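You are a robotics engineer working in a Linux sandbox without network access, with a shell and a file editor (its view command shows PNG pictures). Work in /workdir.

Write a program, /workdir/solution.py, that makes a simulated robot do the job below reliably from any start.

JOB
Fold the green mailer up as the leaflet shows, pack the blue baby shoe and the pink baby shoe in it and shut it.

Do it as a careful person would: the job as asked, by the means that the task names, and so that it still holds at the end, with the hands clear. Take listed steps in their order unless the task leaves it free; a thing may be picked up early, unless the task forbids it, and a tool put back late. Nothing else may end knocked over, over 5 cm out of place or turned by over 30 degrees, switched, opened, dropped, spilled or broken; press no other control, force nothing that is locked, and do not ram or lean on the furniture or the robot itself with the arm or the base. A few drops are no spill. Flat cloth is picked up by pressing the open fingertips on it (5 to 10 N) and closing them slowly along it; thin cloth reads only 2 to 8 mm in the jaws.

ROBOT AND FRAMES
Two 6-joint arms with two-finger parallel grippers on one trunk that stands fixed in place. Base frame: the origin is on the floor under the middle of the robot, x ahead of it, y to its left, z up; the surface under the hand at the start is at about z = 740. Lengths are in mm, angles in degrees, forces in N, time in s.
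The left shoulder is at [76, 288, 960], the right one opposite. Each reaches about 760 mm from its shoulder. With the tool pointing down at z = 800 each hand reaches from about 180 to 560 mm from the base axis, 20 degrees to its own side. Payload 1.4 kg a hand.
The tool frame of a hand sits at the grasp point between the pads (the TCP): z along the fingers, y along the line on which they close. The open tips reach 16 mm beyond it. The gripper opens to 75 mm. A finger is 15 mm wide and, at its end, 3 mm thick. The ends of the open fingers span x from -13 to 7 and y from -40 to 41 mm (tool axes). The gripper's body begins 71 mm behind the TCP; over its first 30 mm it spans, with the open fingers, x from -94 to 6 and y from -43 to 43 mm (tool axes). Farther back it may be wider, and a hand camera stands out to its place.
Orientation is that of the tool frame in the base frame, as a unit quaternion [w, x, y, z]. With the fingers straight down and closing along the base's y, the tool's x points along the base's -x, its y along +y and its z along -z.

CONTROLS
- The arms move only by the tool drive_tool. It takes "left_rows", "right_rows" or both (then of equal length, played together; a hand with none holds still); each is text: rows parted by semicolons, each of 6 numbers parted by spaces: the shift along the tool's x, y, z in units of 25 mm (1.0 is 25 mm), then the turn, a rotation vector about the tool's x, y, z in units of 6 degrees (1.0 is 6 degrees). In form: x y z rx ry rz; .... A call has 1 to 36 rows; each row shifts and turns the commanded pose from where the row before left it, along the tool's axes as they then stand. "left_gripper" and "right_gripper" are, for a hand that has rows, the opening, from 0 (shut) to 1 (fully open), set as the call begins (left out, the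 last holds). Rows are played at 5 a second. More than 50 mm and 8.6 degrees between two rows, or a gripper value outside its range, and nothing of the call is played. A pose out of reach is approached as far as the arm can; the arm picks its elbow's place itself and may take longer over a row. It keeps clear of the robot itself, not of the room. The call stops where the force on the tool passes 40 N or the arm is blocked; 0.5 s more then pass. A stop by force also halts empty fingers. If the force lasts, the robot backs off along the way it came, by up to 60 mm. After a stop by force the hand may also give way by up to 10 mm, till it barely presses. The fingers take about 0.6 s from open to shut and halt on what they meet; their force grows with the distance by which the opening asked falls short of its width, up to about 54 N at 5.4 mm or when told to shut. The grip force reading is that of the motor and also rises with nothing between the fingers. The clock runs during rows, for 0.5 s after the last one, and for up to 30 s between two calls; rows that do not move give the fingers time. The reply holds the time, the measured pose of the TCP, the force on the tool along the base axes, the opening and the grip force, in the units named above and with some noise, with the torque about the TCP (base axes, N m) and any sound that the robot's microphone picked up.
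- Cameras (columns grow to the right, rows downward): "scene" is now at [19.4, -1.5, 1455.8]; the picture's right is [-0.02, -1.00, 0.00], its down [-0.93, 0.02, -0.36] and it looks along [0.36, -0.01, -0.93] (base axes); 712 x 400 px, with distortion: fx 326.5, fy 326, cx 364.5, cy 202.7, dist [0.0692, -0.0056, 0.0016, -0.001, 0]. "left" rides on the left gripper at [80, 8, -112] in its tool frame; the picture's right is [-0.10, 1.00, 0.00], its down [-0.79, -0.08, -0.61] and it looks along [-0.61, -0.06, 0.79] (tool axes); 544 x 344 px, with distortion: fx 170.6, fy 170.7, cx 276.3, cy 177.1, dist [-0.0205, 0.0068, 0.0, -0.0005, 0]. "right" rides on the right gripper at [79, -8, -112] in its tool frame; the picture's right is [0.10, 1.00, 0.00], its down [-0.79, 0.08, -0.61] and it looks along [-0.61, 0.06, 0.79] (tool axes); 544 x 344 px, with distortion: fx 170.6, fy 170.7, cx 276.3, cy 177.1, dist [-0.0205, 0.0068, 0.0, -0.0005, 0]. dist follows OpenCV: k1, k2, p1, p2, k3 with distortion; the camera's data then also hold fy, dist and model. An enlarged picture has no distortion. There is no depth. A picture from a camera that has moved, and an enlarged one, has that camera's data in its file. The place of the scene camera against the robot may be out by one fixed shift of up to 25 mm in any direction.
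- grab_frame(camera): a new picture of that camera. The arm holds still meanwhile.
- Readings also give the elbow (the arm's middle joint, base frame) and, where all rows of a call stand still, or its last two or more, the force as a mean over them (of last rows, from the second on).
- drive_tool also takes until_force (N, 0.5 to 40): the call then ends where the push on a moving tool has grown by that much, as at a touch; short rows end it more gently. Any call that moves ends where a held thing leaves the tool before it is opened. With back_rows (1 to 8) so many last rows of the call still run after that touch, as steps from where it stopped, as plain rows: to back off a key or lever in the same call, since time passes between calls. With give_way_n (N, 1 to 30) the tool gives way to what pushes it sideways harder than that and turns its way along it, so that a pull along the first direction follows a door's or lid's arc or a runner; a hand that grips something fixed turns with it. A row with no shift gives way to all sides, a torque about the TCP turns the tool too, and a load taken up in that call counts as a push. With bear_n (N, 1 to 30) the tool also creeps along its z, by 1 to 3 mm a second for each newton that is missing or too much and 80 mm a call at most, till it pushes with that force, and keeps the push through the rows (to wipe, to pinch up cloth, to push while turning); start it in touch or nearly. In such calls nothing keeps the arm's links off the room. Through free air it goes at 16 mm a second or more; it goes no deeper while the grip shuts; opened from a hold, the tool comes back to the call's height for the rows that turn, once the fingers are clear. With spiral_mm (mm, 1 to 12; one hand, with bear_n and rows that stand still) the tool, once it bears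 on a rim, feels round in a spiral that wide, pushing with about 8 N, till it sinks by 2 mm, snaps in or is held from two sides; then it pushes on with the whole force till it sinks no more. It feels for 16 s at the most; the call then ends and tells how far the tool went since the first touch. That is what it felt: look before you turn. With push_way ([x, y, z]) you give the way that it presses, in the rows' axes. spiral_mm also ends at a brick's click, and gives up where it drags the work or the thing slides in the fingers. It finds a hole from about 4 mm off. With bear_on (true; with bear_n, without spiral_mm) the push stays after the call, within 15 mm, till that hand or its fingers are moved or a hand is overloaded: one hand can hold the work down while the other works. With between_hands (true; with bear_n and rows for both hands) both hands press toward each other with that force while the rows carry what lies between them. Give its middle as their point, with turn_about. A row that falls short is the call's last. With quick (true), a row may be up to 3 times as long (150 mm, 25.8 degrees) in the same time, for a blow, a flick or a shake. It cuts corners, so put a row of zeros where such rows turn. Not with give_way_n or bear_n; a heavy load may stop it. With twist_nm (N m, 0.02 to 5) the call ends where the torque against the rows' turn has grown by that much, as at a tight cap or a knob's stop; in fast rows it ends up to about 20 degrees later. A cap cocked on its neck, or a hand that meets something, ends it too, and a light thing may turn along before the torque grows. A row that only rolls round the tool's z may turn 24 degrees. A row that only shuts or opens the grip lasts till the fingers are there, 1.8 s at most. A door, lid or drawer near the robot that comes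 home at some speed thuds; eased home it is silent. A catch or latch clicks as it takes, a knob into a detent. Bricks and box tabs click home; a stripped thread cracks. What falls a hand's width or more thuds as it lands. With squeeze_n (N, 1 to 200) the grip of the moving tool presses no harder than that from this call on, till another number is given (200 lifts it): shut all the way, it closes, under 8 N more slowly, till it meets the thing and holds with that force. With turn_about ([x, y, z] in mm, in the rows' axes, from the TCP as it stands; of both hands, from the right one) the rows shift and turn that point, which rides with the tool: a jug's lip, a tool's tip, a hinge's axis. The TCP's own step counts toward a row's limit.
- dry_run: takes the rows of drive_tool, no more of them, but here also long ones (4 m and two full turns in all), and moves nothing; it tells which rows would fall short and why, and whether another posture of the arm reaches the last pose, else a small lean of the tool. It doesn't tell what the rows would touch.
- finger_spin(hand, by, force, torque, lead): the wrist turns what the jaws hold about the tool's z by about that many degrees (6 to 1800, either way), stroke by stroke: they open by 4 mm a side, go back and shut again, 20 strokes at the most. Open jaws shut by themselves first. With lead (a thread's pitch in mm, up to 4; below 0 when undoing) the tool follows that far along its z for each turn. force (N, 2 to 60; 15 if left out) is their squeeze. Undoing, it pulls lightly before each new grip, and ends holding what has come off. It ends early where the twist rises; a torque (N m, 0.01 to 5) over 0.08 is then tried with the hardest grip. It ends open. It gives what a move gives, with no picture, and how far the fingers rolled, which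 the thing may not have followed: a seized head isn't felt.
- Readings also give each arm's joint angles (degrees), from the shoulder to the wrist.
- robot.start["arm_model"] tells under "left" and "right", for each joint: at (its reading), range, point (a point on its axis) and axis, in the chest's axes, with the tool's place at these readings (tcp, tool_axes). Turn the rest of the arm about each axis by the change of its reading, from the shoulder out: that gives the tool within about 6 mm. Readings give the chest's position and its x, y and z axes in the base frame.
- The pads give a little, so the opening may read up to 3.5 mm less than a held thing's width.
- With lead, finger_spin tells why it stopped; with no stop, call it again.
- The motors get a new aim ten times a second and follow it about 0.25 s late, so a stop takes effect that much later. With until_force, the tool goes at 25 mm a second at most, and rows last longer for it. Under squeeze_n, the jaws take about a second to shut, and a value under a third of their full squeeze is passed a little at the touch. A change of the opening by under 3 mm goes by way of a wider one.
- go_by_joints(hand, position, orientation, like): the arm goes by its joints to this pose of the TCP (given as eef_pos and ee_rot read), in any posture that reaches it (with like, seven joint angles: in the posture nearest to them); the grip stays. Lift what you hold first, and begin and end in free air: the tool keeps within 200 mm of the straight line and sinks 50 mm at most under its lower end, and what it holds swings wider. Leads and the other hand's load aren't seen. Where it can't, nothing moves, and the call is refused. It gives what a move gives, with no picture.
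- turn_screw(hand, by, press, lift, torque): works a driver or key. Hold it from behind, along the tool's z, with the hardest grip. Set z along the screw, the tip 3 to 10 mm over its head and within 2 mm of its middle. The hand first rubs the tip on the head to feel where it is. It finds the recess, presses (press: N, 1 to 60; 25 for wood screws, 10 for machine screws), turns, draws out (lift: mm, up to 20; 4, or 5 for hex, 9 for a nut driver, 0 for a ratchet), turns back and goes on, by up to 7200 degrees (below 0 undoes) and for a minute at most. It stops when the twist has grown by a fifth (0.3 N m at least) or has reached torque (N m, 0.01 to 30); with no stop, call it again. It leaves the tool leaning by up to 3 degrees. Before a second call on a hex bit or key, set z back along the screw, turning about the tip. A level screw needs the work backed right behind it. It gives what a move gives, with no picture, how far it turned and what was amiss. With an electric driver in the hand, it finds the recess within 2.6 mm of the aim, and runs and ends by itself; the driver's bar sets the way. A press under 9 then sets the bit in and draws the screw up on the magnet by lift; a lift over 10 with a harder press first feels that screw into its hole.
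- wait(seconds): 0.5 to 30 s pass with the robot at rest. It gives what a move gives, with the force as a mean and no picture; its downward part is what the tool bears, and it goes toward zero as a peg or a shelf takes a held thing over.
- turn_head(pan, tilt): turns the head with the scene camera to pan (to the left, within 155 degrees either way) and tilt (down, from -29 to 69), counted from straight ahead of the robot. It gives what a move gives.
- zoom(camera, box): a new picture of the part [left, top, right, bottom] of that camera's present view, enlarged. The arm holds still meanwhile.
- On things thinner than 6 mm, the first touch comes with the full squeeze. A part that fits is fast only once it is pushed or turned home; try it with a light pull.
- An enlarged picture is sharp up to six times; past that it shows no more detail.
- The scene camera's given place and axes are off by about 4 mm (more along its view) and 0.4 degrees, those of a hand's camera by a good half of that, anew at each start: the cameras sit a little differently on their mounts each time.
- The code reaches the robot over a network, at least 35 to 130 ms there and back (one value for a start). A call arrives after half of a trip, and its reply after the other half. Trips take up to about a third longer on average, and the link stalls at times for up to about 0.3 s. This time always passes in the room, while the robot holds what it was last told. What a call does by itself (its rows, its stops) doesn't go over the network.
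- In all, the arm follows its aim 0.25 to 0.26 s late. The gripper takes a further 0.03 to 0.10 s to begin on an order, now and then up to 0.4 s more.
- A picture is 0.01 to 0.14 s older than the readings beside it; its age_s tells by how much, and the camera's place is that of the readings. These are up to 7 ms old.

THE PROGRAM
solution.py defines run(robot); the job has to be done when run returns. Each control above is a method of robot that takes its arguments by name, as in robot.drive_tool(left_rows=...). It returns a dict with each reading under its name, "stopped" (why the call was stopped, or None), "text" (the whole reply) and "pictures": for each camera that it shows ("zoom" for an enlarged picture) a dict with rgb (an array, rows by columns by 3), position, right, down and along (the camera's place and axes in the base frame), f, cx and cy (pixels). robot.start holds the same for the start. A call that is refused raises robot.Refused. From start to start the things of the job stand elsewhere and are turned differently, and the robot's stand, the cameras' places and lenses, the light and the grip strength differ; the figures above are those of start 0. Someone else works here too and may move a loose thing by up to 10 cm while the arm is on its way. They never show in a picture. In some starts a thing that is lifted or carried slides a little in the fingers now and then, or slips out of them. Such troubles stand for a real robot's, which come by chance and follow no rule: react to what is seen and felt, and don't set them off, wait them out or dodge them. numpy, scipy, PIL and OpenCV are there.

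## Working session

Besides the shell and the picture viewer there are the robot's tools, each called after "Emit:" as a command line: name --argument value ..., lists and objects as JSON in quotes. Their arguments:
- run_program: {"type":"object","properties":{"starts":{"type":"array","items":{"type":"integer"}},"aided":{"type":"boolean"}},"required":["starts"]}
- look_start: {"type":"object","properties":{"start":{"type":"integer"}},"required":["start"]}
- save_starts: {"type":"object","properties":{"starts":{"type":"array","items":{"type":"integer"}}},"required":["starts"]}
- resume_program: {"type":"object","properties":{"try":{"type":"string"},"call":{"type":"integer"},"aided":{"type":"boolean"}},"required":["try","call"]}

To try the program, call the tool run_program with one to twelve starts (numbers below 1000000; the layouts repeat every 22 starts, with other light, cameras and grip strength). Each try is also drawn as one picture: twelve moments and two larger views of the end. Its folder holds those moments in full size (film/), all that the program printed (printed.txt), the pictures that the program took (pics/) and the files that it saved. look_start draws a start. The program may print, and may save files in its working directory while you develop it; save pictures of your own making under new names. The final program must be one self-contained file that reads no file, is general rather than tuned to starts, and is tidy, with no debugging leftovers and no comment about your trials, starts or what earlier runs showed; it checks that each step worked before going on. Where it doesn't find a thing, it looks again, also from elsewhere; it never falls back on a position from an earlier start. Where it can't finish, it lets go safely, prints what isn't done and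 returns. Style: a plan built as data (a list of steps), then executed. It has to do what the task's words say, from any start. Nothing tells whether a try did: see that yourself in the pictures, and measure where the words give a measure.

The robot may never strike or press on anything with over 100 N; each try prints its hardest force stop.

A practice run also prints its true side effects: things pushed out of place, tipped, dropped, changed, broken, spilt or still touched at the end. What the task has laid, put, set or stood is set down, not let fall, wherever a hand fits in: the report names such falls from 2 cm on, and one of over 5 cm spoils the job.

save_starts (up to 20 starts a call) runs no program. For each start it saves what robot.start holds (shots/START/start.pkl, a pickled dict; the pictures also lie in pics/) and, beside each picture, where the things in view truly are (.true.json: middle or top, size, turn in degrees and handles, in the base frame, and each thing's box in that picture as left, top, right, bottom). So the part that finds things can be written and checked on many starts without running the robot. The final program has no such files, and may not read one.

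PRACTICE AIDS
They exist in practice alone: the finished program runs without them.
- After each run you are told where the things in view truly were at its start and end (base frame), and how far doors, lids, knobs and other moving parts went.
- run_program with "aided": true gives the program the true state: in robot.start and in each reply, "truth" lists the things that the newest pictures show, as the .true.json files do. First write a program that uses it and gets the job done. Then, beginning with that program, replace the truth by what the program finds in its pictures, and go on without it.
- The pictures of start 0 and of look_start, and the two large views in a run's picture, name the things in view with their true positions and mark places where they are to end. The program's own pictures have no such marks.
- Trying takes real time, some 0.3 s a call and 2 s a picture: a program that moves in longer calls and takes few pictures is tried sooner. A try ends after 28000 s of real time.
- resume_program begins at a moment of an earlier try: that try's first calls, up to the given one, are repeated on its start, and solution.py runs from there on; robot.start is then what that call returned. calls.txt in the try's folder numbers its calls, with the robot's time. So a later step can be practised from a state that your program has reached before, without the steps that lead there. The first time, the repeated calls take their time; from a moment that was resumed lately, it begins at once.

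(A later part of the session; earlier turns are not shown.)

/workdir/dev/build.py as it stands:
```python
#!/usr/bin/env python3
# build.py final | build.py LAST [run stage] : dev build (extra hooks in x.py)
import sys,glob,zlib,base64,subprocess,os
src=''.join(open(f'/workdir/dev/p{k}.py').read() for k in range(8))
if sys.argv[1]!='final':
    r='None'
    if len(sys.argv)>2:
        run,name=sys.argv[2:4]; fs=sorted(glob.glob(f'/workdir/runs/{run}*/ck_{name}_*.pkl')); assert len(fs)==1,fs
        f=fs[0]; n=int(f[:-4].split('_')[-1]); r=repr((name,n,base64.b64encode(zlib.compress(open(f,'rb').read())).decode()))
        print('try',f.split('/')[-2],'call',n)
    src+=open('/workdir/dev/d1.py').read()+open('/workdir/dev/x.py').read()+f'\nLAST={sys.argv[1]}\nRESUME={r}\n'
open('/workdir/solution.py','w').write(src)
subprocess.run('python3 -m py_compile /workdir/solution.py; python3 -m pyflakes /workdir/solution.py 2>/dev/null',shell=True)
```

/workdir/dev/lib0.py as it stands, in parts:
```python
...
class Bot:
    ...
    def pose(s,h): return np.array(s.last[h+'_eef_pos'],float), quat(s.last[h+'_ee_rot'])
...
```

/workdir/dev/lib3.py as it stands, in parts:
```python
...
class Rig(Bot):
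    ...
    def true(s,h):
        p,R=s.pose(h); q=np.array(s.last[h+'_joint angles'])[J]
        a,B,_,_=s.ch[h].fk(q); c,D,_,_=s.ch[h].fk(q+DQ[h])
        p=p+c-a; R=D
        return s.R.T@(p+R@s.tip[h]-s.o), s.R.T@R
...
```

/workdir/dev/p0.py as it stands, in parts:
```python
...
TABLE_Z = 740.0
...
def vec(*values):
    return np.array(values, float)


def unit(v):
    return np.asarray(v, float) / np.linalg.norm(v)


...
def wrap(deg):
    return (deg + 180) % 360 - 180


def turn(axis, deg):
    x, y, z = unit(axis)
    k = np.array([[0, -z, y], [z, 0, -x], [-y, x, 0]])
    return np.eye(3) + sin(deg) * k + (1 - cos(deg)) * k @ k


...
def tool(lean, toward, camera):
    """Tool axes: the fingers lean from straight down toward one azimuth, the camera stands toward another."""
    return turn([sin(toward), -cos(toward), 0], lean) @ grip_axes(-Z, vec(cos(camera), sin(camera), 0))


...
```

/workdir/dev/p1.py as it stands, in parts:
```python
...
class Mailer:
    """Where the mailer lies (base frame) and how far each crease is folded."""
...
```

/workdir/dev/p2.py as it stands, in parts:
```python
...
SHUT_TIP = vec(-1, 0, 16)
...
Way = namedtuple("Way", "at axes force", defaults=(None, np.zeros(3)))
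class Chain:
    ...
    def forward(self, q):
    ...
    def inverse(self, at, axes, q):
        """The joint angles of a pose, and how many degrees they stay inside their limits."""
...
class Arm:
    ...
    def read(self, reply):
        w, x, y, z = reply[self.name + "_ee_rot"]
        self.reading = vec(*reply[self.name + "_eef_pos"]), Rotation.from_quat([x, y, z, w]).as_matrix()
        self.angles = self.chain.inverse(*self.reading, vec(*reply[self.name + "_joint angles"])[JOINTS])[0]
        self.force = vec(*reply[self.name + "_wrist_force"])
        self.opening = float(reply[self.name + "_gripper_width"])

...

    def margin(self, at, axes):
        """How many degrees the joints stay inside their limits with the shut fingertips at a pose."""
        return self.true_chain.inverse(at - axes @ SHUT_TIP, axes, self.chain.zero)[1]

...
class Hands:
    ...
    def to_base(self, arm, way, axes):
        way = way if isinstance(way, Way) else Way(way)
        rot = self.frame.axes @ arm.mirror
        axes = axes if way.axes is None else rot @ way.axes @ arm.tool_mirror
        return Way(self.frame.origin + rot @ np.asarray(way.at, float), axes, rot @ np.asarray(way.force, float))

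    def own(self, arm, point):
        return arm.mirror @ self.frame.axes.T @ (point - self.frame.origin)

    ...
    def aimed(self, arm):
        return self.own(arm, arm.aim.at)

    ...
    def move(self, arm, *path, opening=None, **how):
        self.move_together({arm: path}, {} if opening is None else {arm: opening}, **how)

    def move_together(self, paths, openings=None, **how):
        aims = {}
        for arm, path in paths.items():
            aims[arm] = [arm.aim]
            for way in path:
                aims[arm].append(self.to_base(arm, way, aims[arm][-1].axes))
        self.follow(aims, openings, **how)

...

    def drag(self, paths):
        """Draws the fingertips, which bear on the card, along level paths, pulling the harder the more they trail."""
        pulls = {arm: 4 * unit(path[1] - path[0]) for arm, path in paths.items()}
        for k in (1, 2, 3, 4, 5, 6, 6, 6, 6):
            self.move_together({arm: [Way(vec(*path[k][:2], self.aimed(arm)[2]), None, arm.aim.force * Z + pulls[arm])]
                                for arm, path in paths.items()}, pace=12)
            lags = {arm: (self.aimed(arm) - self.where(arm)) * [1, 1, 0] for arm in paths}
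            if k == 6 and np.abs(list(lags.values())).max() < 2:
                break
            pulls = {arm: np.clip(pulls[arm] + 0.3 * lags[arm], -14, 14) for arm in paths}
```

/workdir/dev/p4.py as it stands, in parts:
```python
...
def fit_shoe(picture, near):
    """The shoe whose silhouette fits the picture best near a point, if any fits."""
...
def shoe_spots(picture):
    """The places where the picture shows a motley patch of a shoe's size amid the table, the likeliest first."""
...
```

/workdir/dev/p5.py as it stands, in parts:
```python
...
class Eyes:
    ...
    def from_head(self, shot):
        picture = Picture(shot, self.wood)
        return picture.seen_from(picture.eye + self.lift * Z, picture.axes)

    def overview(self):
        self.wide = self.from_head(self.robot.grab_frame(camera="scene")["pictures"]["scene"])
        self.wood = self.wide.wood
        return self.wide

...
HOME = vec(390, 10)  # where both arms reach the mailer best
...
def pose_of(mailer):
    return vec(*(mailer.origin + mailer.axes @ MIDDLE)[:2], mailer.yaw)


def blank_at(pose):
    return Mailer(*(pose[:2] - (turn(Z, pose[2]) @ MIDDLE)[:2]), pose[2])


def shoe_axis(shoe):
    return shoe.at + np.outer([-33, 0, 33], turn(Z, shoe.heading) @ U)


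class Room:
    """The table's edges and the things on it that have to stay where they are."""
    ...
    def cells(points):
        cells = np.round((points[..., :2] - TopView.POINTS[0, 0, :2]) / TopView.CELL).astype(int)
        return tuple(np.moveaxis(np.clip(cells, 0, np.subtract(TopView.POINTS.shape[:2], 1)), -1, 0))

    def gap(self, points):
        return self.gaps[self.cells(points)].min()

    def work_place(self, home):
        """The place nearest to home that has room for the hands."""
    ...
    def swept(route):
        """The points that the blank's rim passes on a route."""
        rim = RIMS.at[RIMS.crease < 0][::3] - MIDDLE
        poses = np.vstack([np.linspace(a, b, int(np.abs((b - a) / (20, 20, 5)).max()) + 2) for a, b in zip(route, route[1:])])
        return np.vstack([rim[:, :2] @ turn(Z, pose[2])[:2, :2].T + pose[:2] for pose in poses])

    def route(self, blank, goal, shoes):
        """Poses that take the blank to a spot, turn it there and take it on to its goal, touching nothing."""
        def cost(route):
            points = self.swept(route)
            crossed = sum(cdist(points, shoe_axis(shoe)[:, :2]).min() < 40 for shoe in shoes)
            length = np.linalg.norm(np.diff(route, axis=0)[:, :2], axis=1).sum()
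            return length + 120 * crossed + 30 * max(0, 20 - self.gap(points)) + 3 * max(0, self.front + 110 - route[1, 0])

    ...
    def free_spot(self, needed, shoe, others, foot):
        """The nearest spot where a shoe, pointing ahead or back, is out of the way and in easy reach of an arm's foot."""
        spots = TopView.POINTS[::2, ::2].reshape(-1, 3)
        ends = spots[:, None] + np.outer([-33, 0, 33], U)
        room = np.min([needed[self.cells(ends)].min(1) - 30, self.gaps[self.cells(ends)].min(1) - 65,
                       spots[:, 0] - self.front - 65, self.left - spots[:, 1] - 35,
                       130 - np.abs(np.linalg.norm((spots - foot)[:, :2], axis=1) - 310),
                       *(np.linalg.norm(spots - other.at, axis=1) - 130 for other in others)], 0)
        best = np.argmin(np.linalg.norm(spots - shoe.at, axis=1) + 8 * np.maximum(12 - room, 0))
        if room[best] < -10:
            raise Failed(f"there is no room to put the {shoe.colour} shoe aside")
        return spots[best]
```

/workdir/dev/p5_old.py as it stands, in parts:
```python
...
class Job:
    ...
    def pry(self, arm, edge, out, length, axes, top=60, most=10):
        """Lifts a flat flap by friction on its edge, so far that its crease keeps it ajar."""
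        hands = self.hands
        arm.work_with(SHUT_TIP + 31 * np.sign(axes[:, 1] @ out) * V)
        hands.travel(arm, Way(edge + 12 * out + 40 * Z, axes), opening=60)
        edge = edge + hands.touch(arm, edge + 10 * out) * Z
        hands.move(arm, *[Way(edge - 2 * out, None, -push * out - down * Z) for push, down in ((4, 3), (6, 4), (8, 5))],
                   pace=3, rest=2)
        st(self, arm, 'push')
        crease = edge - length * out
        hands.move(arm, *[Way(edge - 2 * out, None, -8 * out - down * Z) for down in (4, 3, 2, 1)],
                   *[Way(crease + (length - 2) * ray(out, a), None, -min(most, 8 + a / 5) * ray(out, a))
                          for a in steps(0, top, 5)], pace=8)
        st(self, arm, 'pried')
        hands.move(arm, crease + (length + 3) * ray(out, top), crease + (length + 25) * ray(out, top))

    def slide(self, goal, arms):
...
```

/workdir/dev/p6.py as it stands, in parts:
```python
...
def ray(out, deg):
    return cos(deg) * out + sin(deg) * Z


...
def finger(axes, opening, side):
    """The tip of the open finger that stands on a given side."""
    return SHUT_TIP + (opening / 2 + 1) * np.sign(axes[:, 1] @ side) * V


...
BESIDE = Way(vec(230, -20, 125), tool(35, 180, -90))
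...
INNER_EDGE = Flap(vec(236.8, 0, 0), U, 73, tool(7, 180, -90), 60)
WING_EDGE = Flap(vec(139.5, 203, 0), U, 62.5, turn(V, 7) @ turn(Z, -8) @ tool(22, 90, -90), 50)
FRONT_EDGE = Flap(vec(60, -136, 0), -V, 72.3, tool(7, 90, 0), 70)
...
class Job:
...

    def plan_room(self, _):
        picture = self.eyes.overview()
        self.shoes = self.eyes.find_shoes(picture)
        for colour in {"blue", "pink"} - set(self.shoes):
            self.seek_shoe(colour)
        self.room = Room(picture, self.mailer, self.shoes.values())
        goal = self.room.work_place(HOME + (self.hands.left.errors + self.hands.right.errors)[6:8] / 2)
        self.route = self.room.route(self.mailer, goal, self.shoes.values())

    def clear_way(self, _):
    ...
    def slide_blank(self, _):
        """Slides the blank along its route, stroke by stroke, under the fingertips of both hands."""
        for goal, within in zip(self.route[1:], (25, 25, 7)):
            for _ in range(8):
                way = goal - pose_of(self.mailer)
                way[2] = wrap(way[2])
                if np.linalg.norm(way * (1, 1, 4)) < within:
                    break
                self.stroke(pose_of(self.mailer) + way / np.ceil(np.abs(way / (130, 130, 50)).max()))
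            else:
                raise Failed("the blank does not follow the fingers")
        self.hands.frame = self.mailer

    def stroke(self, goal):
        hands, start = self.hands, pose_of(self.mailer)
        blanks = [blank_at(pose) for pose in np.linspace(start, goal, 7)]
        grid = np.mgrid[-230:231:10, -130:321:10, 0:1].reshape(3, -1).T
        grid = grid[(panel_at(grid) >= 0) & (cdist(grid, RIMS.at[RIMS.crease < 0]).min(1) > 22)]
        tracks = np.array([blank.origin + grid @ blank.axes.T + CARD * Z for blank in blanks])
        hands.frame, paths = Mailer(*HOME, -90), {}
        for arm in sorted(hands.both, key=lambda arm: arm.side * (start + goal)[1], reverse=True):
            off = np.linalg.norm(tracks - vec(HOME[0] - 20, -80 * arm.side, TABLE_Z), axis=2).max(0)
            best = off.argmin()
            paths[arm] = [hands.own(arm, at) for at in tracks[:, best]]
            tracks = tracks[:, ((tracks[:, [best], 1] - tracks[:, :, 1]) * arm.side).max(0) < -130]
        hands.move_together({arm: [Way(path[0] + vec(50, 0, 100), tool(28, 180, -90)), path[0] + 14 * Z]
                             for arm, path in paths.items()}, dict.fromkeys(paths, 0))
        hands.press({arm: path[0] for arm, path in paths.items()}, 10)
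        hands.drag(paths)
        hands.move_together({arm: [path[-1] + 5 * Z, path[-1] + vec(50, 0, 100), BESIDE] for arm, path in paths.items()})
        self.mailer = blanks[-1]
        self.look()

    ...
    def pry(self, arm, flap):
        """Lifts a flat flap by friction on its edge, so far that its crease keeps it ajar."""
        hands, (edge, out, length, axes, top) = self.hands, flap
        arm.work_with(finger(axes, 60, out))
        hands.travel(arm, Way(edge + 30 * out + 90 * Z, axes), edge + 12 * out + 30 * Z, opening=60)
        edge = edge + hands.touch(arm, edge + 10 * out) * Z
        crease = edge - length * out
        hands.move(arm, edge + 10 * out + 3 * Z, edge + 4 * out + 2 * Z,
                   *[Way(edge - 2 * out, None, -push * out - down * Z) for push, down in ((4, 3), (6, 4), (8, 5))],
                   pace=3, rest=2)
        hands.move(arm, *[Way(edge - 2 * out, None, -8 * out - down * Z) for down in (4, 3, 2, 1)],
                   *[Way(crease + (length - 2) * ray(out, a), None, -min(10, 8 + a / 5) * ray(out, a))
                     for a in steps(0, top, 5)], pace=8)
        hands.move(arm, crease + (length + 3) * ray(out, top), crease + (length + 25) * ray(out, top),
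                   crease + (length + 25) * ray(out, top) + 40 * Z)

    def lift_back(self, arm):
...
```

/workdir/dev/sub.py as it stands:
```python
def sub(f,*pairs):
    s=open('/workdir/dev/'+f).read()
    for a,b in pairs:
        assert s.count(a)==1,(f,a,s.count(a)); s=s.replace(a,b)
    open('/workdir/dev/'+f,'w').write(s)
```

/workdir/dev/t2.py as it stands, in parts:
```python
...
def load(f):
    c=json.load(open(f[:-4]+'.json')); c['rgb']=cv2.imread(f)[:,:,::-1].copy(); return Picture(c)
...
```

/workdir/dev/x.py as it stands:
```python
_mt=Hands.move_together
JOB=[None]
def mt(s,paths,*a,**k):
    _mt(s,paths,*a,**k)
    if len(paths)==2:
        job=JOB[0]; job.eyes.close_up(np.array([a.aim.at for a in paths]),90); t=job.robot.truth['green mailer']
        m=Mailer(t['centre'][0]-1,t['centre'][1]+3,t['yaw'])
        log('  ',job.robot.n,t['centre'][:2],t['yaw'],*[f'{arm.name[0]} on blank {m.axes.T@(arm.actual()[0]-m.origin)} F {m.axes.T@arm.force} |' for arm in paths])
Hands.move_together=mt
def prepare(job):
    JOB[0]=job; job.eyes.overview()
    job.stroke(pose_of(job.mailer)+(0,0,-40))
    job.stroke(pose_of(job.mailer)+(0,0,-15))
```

```bash
cd /workdir/runs/064_start3; cat log.txt | tr -s ' ' | cut -c1-200; ls pics | grep png | tail -30 | tr '\n' ' '
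```

```text
 49 [488.0, -71.0] 53.0 l on blank [ -0.4 186.7 17.1] F [0.1 2.9 0.5] | r on blank [-83.6 39.8 18.6] F [-0.9 -0.3 0.6] |
 51 [488.0, -71.0] 53.0 l on blank [ 0.2 181.5 4.2] F [0.3 0.7 1.7] | r on blank [-81.2 38.7 3.1] F [-0.8 -0.5 1.3] |
 53 [488.0, -71.0] 53.0 l on blank [ 2.1 183.7 0.7] F [0.3 1.8 5.6] | r on blank [-84.1 38. -0.4] F [-0. 0.4 6.3] |
 55 [488.0, -71.0] 53.0 l on blank [ 2.5 184. -0.1] F [1.5 1.7 9.3] | r on blank [-84.5 38.1 -1.4] F [-1.9 -0.4 8.7] |
 57 [487.0, -70.0] 51.0 l on blank [ 9.2 183. -0.3] F [-5. 2. 9.4] | r on blank [-85.1 42.5 -1.2] F [-0.4 -7.9 14.6] |
 59 [484.0, -69.0] 47.0 l on blank [ 11. 181.7 -0.3] F [-4.3 3.8 9.4] | r on blank [-86.1 44.5 -0.3] F [-0.6 -7.4 10.1] |
 61 [480.0, -73.0] 41.0 l on blank [ 14.4 178.6 0.3] F [-3.8 2.5 4.3] | r on blank [-88.1 47.6 -0.1] F [ 2.3 -6.2 9.8] |
 63 [477.0, -77.0] 36.0 l on blank [ 17.5 175.9 0.3] F [-3.7 2.6 6.2] | r on blank [-89.6 49.8 -0.3] F [ 2.2 -7.4 11. ] |
 65 [472.0, -80.0] 31.0 l on blank [ 20.5 172.4 0.5] F [-3.7 2.9 5.8] | r on blank [-90.7 51.3 -0.3] F [ 2.5 -6.7 8.8] |
 67 [467.0, -82.0] 26.0 l on blank [ 22.4 170.4 0.8] F [-4. 2.8 4.4] | r on blank [-91.8 52.9 -0.4] F [ 1.3 -5.6 9.2] |
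 69 [467.0, -82.0] 26.0 l on blank [ 22.3 170.3 0.7] F [-3.2 2.7 6.3] | r on blank [-91.3 52.9 -0.6] F [-1. -5.6 9.5] |
 71 [467.0, -82.0] 26.0 l on blank [ 21.8 170.2 0.8] F [0.4 1. 6.3] | r on blank [-91.4 52.9 -0.2] F [-1.6 -4.8 8. ] |
 73 [467.0, -82.0] 26.0 l on blank [ 21.7 170.2 0.8] F [0.6 1. 5.7] | r on blank [-91.1 52.6 -0.2] F [-2.6 -3.3 7.2] |
 75 [467.0, -82.0] 26.0 l on blank [ 57.5 329. 122. ] F [ 3.4 -0.8 -0.1] | r on blank [-147.1 -87.2 121.5] F [-0.9 1.6 -0.3] |
 stroke [435.6 -28.4 12.9] [438.3 -20.6 26.2]
 78 [467.0, -82.0] 26.0 l on blank [-32.3 184.7 18.1] F [-0.5 0.8 1.7] | r on blank [-84.5 30.5 18.3] F [-0.8 -0.2 1.4] |
 80 [467.0, -82.0] 26.0 l on blank [-30. 181.2 5.6] F [0.6 0.5 1.2] | r on blank [-80.7 30.2 4.6] F [-0.6 -1.2 1.5] |
 82 [467.0, -82.0] 26.0 l on blank [-29.1 184.6 0.6] F [-0. -0.5 3.4] | r on blank [-83.9 27.1 -0.1] F [-1.5 -0.5 6.7] |
 84 [467.0, -82.0] 26.0 l on blank [-28.7 185.1 -0.5] F [ 2. 0.8 12.1] | r on blank [-83.9 26.8 -1. ] F [-2.1 -1.9 9.9] |
 86 [467.0, -81.0] 26.0 l on blank [-24.5 186.4 -0.7] F [-4.8 0.7 9.1] | r on blank [-85. 29.5 -0.7] F [ 0.3 -7.2 12.8] |
 88 [466.0, -80.0] 25.0 l on blank [-23.4 185.9 -0.3] F [-5.3 2.7 9.2] | r on blank [-84.7 30.8 -0.2] F [ 1.6 -7.7 9.7] |
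 90 [465.0, -80.0] 23.0 l on blank [-22.8 185.1 -0. ] F [-3.8 3.8 8.2] | r on blank [-85.5 33. -0.1] F [ 2. -7.4 10.3] |
 92 [464.0, -80.0] 21.0 l on blank [-19.3 182.6 0.4] F [-4.2 2.6 5.4] | r on blank [-86.1 34.4 -0.1] F [ 2. -7.2 10.2] |
 94 [464.0, -80.0] 20.0 l on blank [-18.4 181.1 0.8] F [-3.9 1.9 5.8] | r on blank [-87.3 37. 0.4] F [ 1.6 -6.4 9.5] |
 96 [463.0, -80.0] 19.0 l on blank [-15.1 179.1 1.2] F [-2.9 2.1 3.2] | r on blank [-87.7 38.5 0.3] F [ 2.5 -5.6 9.3] |
 98 [462.0, -80.0] 19.0 l on blank [-15.2 178.2 0.8] F [-2.5 3.2 5.2] | r on blank [-86.7 38.4 0.2] F [ 1.5 -4.1 7. ] |
 100 [462.0, -80.0] 19.0 l on blank [-15.4 178.3 0.9] F [-0.2 1. 5.5] | r on blank [-86.7 38.1 0.2] F [ 3.2 -3. 6.9] |
 102 [462.0, -80.0] 19.0 l on blank [ 21.3 330.2 122.6] F [-2.1 0.2 -0.2] | r on blank [-130.8 -107.7 123.1] F [-2.6 1.3 0.8] |
 stroke [438.3 -20.6 11.2] [441.2 -15.1 18.9]
060_scene.png 062_zoom.png 065_zoom.png 067_zoom.png 069_zoom.png 071_zoom.png 073_zoom.png 076_zoom.png 078_zoom.png 080_zoom.png 082_zoom.png 084_zoom.png 086_zoom.png 089_zoom.png 091_zoom.png 092_zoom.png 095_zoom.png 097_zoom.png 099_zoom.png 101_zoom.png 104_zoom.png 106_zoom.png 108_zoom.png 110_zoom.png 112_zoom.png 114_zoom.png 116_zoom.png 119_zoom.png 121_zoom.png 122_zoom.png 
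```

```bash
cd /workdir/dev; python3 - <<'E'
from sub import sub
s=open('p2.py').read(); open('p2.py','w').write(s[:s.index('\n    def drag(')])
sub('p6.py',('''        hands.drag(paths)
''','''        hands.move_together({arm: [Way(vec(*at[:2], hands.aimed(arm)[2]), None, arm.aim.force * Z + 4.5 * unit(at - before))
                                   for at, before in zip(path, [2 * path[0] - path[1]] + path)]
                             for arm, path in paths.items()}, pace=12, rest=1)
'''),('''        for arm in sorted(hands.both, key=lambda arm: arm.side * (start + goal)[1], reverse=True):
            off = np.linalg.norm(tracks - vec(HOME[0] - 20, -80 * arm.side, TABLE_Z), axis=2).max(0)
            best = off.argmin()
            paths[arm] = [hands.own(arm, at) for at in tracks[:, best]]
            tracks = tracks[:, ((tracks[:, [best], 1] - tracks[:, :, 1]) * arm.side).max(0) < -130]
        hands.move_together({arm: [Way(path[0] + vec(50, 0, 100), tool(28, 180, -90)), path[0] + 14 * Z]
''','''        for arm in hands.both:
            reach = np.linalg.norm((tracks - arm.true_chain.points[0])[..., :2], axis=2)
            awkward = np.max([reach - 420, 200 - reach, max(240, self.room.front + 25) - tracks[..., 0]], (0, 1)).clip(0)
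            best = ((arm.side * tracks[..., 1]).max(0) + 5 * awkward).argmin()
            paths[arm] = [hands.own(arm, at) for at in tracks[:, best]]
        hands.move_together({arm: [Way(path[0] + vec(20, 0, 100), turn(U, 6) @ tool(8, 180, -90)), path[0] + 14 * Z]
'''),('''[path[-1] + 5 * Z, path[-1] + vec(50, 0, 100), BESIDE] for arm, path in paths.items()})
''','''[path[-1] + 5 * Z, path[-1] + vec(20, 0, 100), BESIDE] for arm, path in paths.items()})
'''))
E
cat >> x.py <<'E'
def prepare(job):
    JOB[0]=job; job.room=Room(job.eyes.overview(),job.mailer,[])
    job.stroke(pose_of(job.mailer)+(0,0,-40))
    job.stroke(pose_of(job.mailer)+(0,0,-15))
    job.stroke(pose_of(job.mailer)+(0,0,-4))
    job.stroke(pose_of(job.mailer)+(-20,10,0))
E
sed -i 's/    if len(paths)==2:/    if len(paths)==2 and k.get("pace") in (3,12):/' x.py
./build.py 3 062_start3 3
```

```text
try 062_start3 call 46
```

Emit:
resume_program --try "062_start3" --call 46 --aided true

```text
start 3: the program ran to its end; ended at 138 s after 53 calls; force stops 0; side effects: none; picture: runs/065_start3/film.png
truly, at the start (base frame, mm): green mailer middle [488.0, -71.0, 741.0], turned 53.0 degrees; blue baby shoe middle [442.0, 264.0, 768.0], turned -112.0 degrees; green mailer inside top [484.0, -68.0, 743.0], turned 53.0 degrees; pink baby shoe middle [348.0, -352.0, 768.0], turned -164.0 degrees; green mailer lid middle [328.0, 49.0, 741.0], turned to -0.0 degrees (shut 90.0, open 0.0); green mailer tuck flap middle [252.0, 106.0, 741.0], turned to -0.0 degrees (shut 90.0, open 0.0); green mailer right lid wing middle [390.0, 133.0, 741.0], turned to 0.0 degrees (shut 90.0, open 0.0); green mailer back wall middle [407.0, -10.0, 741.0], turned to -0.0 degrees (shut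 90.0, open 0.0); green mailer left lid wing middle [265.0, -35.0, 741.0], turned to 0.0 degrees (shut 90.0, open 0.0); green mailer right back ear middle [476.0, 80.0, 741.0], turned to 0.0 degrees (shut 90.0, open 0.0); green mailer left back ear middle [340.0, -102.0, 741.0], turned to 0.0 degrees (shut 90.0, open 0.0); green mailer left wall top middle [389.0, -203.0, 741.0], turned to 0.0 degrees (shut 90.0, open 0.0); green mailer left inner wall middle [365.0, -234.0, 741.0], turned to 0.0 degrees (shut 90.0, open 0.0); green mailer left outer wall middle [413.0, -171.0, 741.0], turned to 0.0 degrees (shut 90.0, open 0.0); green mailer right outer wall middle [562.0, 30.0, 741.0], turned to 0.0 degrees (shut 90.0, open 0.0); green mailer left front ear middle [499.0, -221.0, 741.0], turned to -0.0 degrees (shut 90.0, open 0.0)
truly, at the end (base frame, mm): green mailer middle [436.0, -94.0, 742.0], turned 7.0 degrees; blue baby shoe middle [448.0, 326.0, 768.0], turned -95.0 degrees; green mailer inside top [435.0, -90.0, 743.0], turned 7.0 degrees; pink baby shoe middle [348.0, -352.0, 768.0], turned -164.0 degrees; green mailer left front ear middle [335.0, -206.0, 742.0], turned to 0.0 degrees (shut 90.0, open 0.0); green mailer tuck flap middle [401.0, 199.0, 741.0], turned to 0.0 degrees (shut 90.0, open 0.0); green mailer front wall middle [448.0, -193.0, 742.0], turned to -0.0 degrees (shut 90.0, open 0.0); green mailer left outer wall middle [312.0, -109.0, 742.0], turned to -0.0 degrees (shut 90.0, open 0.0); green mailer lid middle [412.0, 104.0, 742.0], turned to -0.0 degrees (shut 90.0, open 0.0); green mailer left wall top middle [272.0, -114.0, 741.0], turned to 0.0 degrees (shut 90.0, open 0.0); green mailer left lid wing middle [308.0, 92.0,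 742.0], turned to 0.1 degrees (shut 90.0, open 0.0); green mailer left inner wall middle [233.0, -118.0, 742.0], turned to 0.0 degrees (shut 90.0, open 0.0); green mailer right lid wing middle [516.0, 117.0, 742.0], turned to 0.1 degrees (shut 90.0, open 0.0); green mailer right front ear middle [561.0, -179.0, 742.0], turned to 0.2 degrees (shut 90.0, open 0.0); green mailer left back ear middle [311.0, -9.0, 742.0], turned to 0.1 degrees (shut 90.0, open 0.0); green mailer right outer wall middle [560.0, -79.0, 742.0], turned to 0.0 degrees (shut 90.0, open 0.0)
truly, parts that move: green mailer lid turns from 90 (shut) to 0 (open) degrees: -0 at the start, -0 to -0 on the way, -0 at the end; green mailer tuck flap turns from 90 (shut) to 0 (open) degrees: -0 at the start, -0.1 to -0 on the way, 0 at the end; green mailer right lid wing turns from 90 (shut) to 0 (open) degrees: 0 at the start, 0 to 0.1 on the way, 0.1 at the end; green mailer back wall turns from 90 (shut) to 0 (open) degrees: -0 at the start, -0 to -0 on the way, -0 at the end; green mailer left lid wing turns from 90 (shut) to 0 (open) degrees: 0 at the start, 0 to 0.1 on the way, 0.1 at the end; green mailer right back ear turns from 90 (shut) to 0 (open) degrees: 0 at the start, 0 to 0.1 on the way, 0.1 at the end; green mailer left back ear turns from 90 (shut) to 0 (open) degrees: 0 at the start, 0 to 0.1 on the way, 0.1 at the end; green mailer left wall top turns from 90 (shut) to 0 (open) degrees: 0 at the start, 0 to 0 on the way, 0 at the end
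```

```bash
cd /workdir/runs/065_start3; cat log.txt | tr -s ' ' | cut -c1-200
```

```text
 50 [488.0, -71.0] 53.0 l on blank [ 40.6 301.9 3.6] F [0.2 0.2 1.6] | r on blank [-121.1 -90.6 5.3] F [-0.6 -0.3 1.3] |
 52 [488.0, -71.0] 53.0 l on blank [ 42.2 304.5 1.2] F [ 0.4 -0.2 1.4] | r on blank [-123.7 -88.3 -0.3] F [-2.3 3.7 1.5] |
 54 [488.0, -71.0] 53.0 l on blank [ 43. 305.8 -0.2] F [-0.3 2.2 9.8] | r on blank [-124.5 -88.3 -1.9] F [ 1.3 -0.6 9.3] |
 56 [456.0, -92.0] 22.0 l on blank [ 72.6 302.6 -0.5] F [-6.5 2.6 10.9] | r on blank [-133.4 -76.1 -0.8] F [ 4.1 -5.3 11.6] |
 stroke [435.6 -28.4 12.9] [431.4 -29.1 20.3]
 61 [454.0, -93.0] 20.0 l on blank [ 37.7 300.8 3.6] F [0.1 0.4 0.4] | r on blank [-110.1 -110.2 4.5] F [ 0.1 -0.7 0.7] |
 63 [454.0, -93.0] 20.0 l on blank [ 37.1 303.5 0.3] F [-1.7 1.2 4.5] | r on blank [-113. -111.8 0.4] F [-0.7 -0.1 2.1] |
 65 [454.0, -93.0] 20.0 l on blank [ 37.3 304.3 -0.4] F [ 2.4 -0.5 11.3] | r on blank [-113.3 -112. -0.8] F [-1.7 0.3 6.7] |
 67 [454.0, -93.0] 20.0 l on blank [ 37. 303.6 -0.3] F [-0.9 0.8 7.5] | r on blank [-113.7 -112.2 -1.1] F [ 3. -0.3 12. ] |
 69 [454.0, -93.0] 20.0 l on blank [ 37.1 304.1 -0.5] F [-1.7 0.3 9.4] | r on blank [-113.5 -111.9 -0.9] F [-0.9 1.3 9.4] |
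 71 [446.0, -97.0] 10.0 l on blank [ 49.6 304.9 -0.3] F [-5.6 2.2 8.5] | r on blank [-120.4 -105.1 -0.8] F [ 5. -5. 13.3] |
 stroke [431.4 -29.1 5.3] [433.7 -29.4 8.4]
 76 [443.0, -97.0] 9.0 l on blank [ 44.3 300.7 4.8] F [0.5 0.3 0.6] | r on blank [-111.5 -107.9 5.1] F [-0.1 0.3 0.8] |
 78 [443.0, -97.0] 9.0 l on blank [ 42.7 303.5 0.2] F [ 1.8 -0.2 6.1] | r on blank [-114.1 -110.1 2.3] F [0.8 0.2 1.8] |
 80 [443.0, -97.0] 9.0 l on blank [ 42.3 303.3 -0.2] F [ 0.9 -0.3 8.6] | r on blank [-115.9 -110.3 0.1] F [0. 0.2 3.7] |
 82 [443.0, -97.0] 9.0 l on blank [ 42.1 303.3 -0.4] F [ 3.7 -0.3 11.3] | r on blank [-116.1 -111.7 -0.7] F [ 2.3 -0.1 13.4] |
 84 [445.0, -99.0] 7.0 l on blank [ 43.1 304.9 -0.1] F [-5.4 1.4 6.4] | r on blank [-120.6 -109. -1.5] F [ 4. -5.6 17.8] |
 stroke [433.7 -29.4 4.4] [436.8 -30.8 6.6]
 89 [444.0, -99.0] 7.0 l on blank [ 43. 301.7 5. ] F [0.1 1.3 1.3] | r on blank [-111.6 -108. 3.9] F [ 0.3 -0.3 1.6] |
 91 [444.0, -99.0] 7.0 l on blank [ 41.5 304.1 0.6] F [ 0.7 -0.1 3.1] | r on blank [-113.9 -110.3 1.8] F [0.6 0. 1.2] |
 93 [444.0, -99.0] 7.0 l on blank [ 40.7 303.9 -0.6] F [0.3 0.9 8.6] | r on blank [-114.9 -111.5 -0.1] F [-1.5 1.4 6.2] |
 95 [444.0, -99.0] 7.0 l on blank [ 40.7 303.9 -0.6] F [1.5 0.9 9.8] | r on blank [-114.9 -112.3 -0.2] F [1.6 0.8 9.6] |
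 97 [441.0, -97.0] 7.0 l on blank [ 36.8 308.2 -1.9] F [ 5.2 -4. 13.4] | r on blank [-121. -108.7 -0.9] F [ 4.7 -7.4 14.2] |
 stroke [416.8 -20.8 6.6] [428.3 -25.8 6.7]
```

```bash
cd /workdir/dev; python3 - <<'E'
from sub import sub
sub('p6.py',('''        for goal, within in zip(self.route[1:], (25, 25, 7)):
            for _ in range(8):
                way = goal - pose_of(self.mailer)
                way[2] = wrap(way[2])
                if np.linalg.norm(way * (1, 1, 4)) < within:
                    break
                self.stroke(pose_of(self.mailer) + way / np.ceil(np.abs(way / (130, 130, 50)).max()))
''','''        for goal, within in zip(self.route[1:], (25, 25, 9)):
            for _ in range(9):
                way = goal - pose_of(self.mailer)
                way[2] = wrap(way[2])
                if np.linalg.norm(way * (1, 0.7, 3.5)) < within:
                    break
                way /= np.ceil(np.abs(way / (130, 130, 42)).max())
                creep = 0.08 + 7 / np.linalg.norm(way * (1, 1, 3.5))
                self.stroke(pose_of(self.mailer) + way * (1 + creep))
'''),('''np.linspace(start, goal, 7)]''','''np.linspace(start, goal, 3 + int(abs(goal - start)[2] / 12))]'''),
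('''for arm, path in paths.items()}, pace=12, rest=1)''','''for arm, path in paths.items()}, pace=24)'''),
('''.min(1) > 22)]''','''.min(1) > 26)]'''))
sub('p5.py',('''130 - np.abs(np.linalg.norm((spots - foot)[:, :2], axis=1) - 310),''','''120 - np.abs(np.linalg.norm((spots - foot)[:, :2], axis=1) - 300),'''))
E
echo > x.py; grep -n "errors\[6" p*.py; python3 - <<'E'
import json,glob
for s in (3,9,14,17):
    t=json.load(open(glob.glob(f'/workdir/shots/{s}/pics/*scene.true.json')[0])); print(s,[ (x['name'],x['centre']) for x in (t if isinstance(t,list) else t['things']) if 'leaf' in x['name']])
E
```

```text
p2.py:32:        points = (points - points[0]) @ tilt.T + points[0] + errors[6:9]
3 []
9 [('leaflet', [636.0, -323.0, 873.0])]
14 []
17 []
```

```bash
cd /workdir/dev; cat > ld.py <<'E'
import pickle,sys,glob,io
for f in ('p0','p1','p2','p3','p4','p5','p6','p7'): exec(open(f'/workdir/dev/{f}.py').read())
np.set_printoptions(precision=1, suppress=True, linewidth=200)
class Up(pickle.Unpickler):
    def persistent_load(s,k): return None if k=='robot' else eval(k)
def load(run,n): return Up(open(glob.glob(f'/workdir/runs/{run}/ck_{n}_*.pkl')[0],'rb')).load()
E
cat > t19.py <<'E'
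exec(open('ld.py').read())
for s,d in ((3,(-1,3)),(9,(-19,-10)),(14,(-7,7)),(17,(4,9))):
    job=load(f'062_start{s}',3); o=[]
    for arm in job.hands.both:
        for at in (vec(390,-100*arm.side,760),vec(250,-100*arm.side,760)):
            q=arm.chain.inverse(at,tool(0,0,180),arm.chain.zero)[0]; o.append(arm.true_chain.forward(q)[0]-at)
    ms=[]
    for x in range(370,420,10):
        job.hands.frame=Mailer(x,10,-90); w=job.hands.to_base(job.hands.left,Way(WING_EDGE.edge+30*U+90*Z,WING_EDGE.axes),None)
        w2=job.hands.to_base(job.hands.left,Way(WING_EDGE.edge-62*U+87*ray(U,50)+40*Z,WING_EDGE.axes),None)
        ms.append(round(min(job.hands.left.margin(w.at,w.axes),job.hands.left.margin(w2.at,w2.axes))))
    print(s,d,np.mean(o,0),np.array(o)[:,0],ms)
E
python3 t19.py
```

```text
3 (-1, 3) [ 1.8  1.9 -4. ] [1.4 2.8 0.3 2.6] [36, 34, 30, 25, 13]
9 (-19, -10) [-15.4 -11.6  -3.1] [-16.7 -12.7 -17.7 -14.4] [41, 38, 34, 30, 10]
14 (-7, 7) [-4.5 -3.5 -4.3] [-7.2 -6.8 -4.2  0.1] [26, 21, -99, -99, -99]
17 (4, 9) [ 4.  11.  -3.8] [3.2 6.  2.7 4.3] [41, 39, 36, 33, 28]
```

```bash
cd /workdir/dev; cat > t19.py <<'E'
exec(open('ld.py').read())
job=load(f'062_start14',3); L=job.hands.left
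for lean in (22,27):
  axes=turn(V, 7) @ turn(Z, -8) @ tool(lean, 90, -90)
  for nm,at in (('appr',WING_EDGE.edge+30*U+90*Z),('appr60',WING_EDGE.edge+30*U+55*Z),('low',WING_EDGE.edge+10*U),('top',WING_EDGE.edge-62*U+60*ray(U,50)),('out',WING_EDGE.edge-62*U+87*ray(U,50)),('up',WING_EDGE.edge-62*U+87*ray(U,50)+40*Z)):
    ms=[]
    for x in range(370,430,10):
        job.hands.frame=Mailer(x,10,-90); w=job.hands.to_base(L,Way(at-axes@(finger(axes,60,U)-SHUT_TIP),axes),None); ms.append(round(L.margin(w.at,w.axes)))
    print(lean,nm,ms)
E
python3 t19.py
```

```text
22 appr [28, 23, -99, -99, -99, -99]
22 appr60 [35, 31, 26, -99, -99, -99]
22 low [42, 38, 28, -99, -99, -99]
22 top [29, 12, -99, -99, -99, -99]
22 out [28, 20, -99, -99, -99, -99]
22 up [16, -99, -99, -99, -99, -99]
27 appr [40, 37, 34, 29, 10, -99]
27 appr60 [47, 44, 41, 37, 28, -99]
27 low [54, 51, 47, 40, 30, 12]
27 top [43, 39, 34, 18, -99, -99]
27 out [41, 38, 34, 24, -99, -99]
27 up [33, 29, 23, -99, -99, -99]
```

```bash
cd /workdir/dev; python3 - <<'E'
from sub import sub
sub('p6.py',('tool(22, 90, -90), 50)','tool(26, 90, -90), 50)'),
('''        hands.move(arm, crease + (length + 3) * ray(out, top), crease + (length + 25) * ray(out, top),
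                   crease + (length + 25) * ray(out, top) + 40 * Z)
''','''        hands.move(arm, crease + (length + 3) * ray(out, top), crease + (length + 25) * ray(out, top))
'''),
('''        goal = self.room.work_place(HOME + (self.hands.left.errors + self.hands.right.errors)[6:8] / 2)
        self.route = self.room.route(self.mailer, goal, self.shoes.values())
''','''        home = HOME + np.mean([arm.offset(vec(320, -100 * arm.side, TABLE_Z))[:2] for arm in self.hands.both], 0)
        wing = self.hands.to_base(self.hands.left, Way(WING_EDGE.edge + vec(-55, 15, 62), WING_EDGE.axes), None)
        while home[0] > 355 and self.hands.left.margin(wing.at + vec(*home - HOME, 0), wing.axes) < 15:
            home[0] -= 4
        self.route = self.room.route(self.mailer, self.room.work_place(home), self.shoes.values())
'''),
('''    def plan_room(self, _):
        picture = self.eyes.overview()
''','''    def plan_room(self, _):
        """Chooses a place for the mailer, near enough for the left hand to get at the wing, and a route there."""
        picture, self.hands.frame = self.eyes.overview(), Mailer(*HOME, -90)
'''))
sub('p2.py',('''    def margin(self, at, axes):
''','''    def offset(self, at):
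        """How far from a point the hand is found when its readings put it there."""
        return self.true_chain.forward(self.chain.inverse(at, tool(0, 0, 180), self.chain.zero)[0])[0] - at

    def margin(self, at, axes):
'''))
sub('p5.py',('''        """The points that the blank's rim passes on a route."""''','''        """The points of the blank's rim, pose by pose along a route."""'''),
('''        return np.vstack([rim[:, :2] @ turn(Z, pose[2])[:2, :2].T + pose[:2] for pose in poses])''',
'''        return np.array([rim[:, :2] @ turn(Z, pose[2])[:2, :2].T + pose[:2] for pose in poses])'''),
('''            points = self.swept(route)
            crossed = sum(cdist(points, shoe_axis(shoe)[:, :2]).min() < 40 for shoe in shoes)
''','''            points = self.swept(route)
            crossed = sum(cdist(points.reshape(-1, 2), shoe_axis(shoe)[:, :2]).min() < 40 for shoe in shoes)
            tight = (np.maximum(45 - self.gaps[self.cells(points)].min(1), 0) ** 2).sum()
'''),
('''30 * max(0, 20 - self.gap(points)) + 3 *''','''tight / 5 + 3 *'''))
E
cat > t19.py <<'E'
exec(open('ld.py').read())
for s in (3,9,14,17):
    job=load(f'062_start{s}',3); S=pickle.load(open(f'/workdir/shots/{s}/start.pkl','rb'))
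    f=sorted(glob.glob(f'/workdir/runs/062_start{s}/pics/*scene.png'))[3]
    import json; from PIL import Image
    j=json.load(open(f[:-3]+'json')); print(f, list(j)[:20]) if s==3 else 0
    j['rgb']=np.array(Image.open(f).convert('RGB')); pic=job.eyes.from_head(j)
    job.eyes.overview=lambda: pic
    job.eyes.find_shoes=lambda p:{sh.colour:sh for sh in [fit_shoe(pic,x) for x in shoe_spots(pic)[:2]] if sh}
    job.seek_shoe=lambda c:print('missing',c)
    job.plan_room(None); r=job.room; print(s,job.route.round().tolist(),blank_at(job.route[-1]).origin,r.gaps[r.cells(r.swept(job.route))].min(1).round())
E
python3 t19.py
```

```text
/workdir/runs/062_start3/pics/056_scene.png ['position', 'right', 'down', 'along', 'f', 'cx', 'cy', 'fy', 'dist', 'model', 'age_s']
3 [[436.0, -28.0, 53.0], [436.0, -28.0, 53.0], [436.0, -28.0, -90.0], [457.0, 12.0, -90.0]] [391.6  11.9 740. ] [153. 153. 153. 156. 156. 154. 151. 145. 137. 133. 128. 125. 127. 130. 114. 106.  98.  96.  98. 108. 114. 121. 122. 126. 136. 146. 162. 176. 173. 161. 152. 149. 149. 154. 161. 172.]
9 [[472.0, 93.0, -121.0], [480.0, 140.0, -121.0], [480.0, 140.0, -90.0], [419.0, 68.0, -90.0]] [354.1  68.4 740. ] [16. 31. 47. 63. 63. 66. 70. 72. 76. 76. 66. 59. 59. 47. 43. 43. 49.]
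14 [[474.0, -92.0, 19.0], [446.0, 7.0, 19.0], [446.0, 7.0, -90.0], [446.0, 7.0, -90.0]] [381.3   6.7 740. ] [ 85. 106. 126. 147. 167. 180. 180. 184. 182. 175. 171. 168. 161. 162. 159. 148. 142. 136. 130. 128. 129. 132. 136. 143. 151. 156. 158. 161. 170. 170. 170.]
17 [[439.0, 12.0, -231.0], [440.0, 40.0, -231.0], [440.0, 40.0, -90.0], [459.0, 21.0, -90.0]] [393.8  20.9 740. ] [ 88.  97. 108. 108. 113. 116. 121. 129. 140. 157. 175. 162. 152. 145. 139. 139. 138. 121. 108.  93.  88.  88.  88.  91.  91.  88.  88.  93.  99. 111. 127. 136. 139. 139. 110.]
```

```bash
cd /workdir/dev; python3 fake.py | awk '{print}' | sed -n 2,5p; echo 'ATTEMPTS=3' > x.py; ./build.py None
```

```text
park                                                    6 l 4 [ 312.5  119.3 1001.6]
lift the edge of the right inner flap                   16 l 4 [269. 440. 966.]
lift the edge of the left inner flap                    32 l 4 [394.  186.9 870.9]
lift the edge of the left wing flap                     33 r 4 [ 374.  -239.2  878.1]
```

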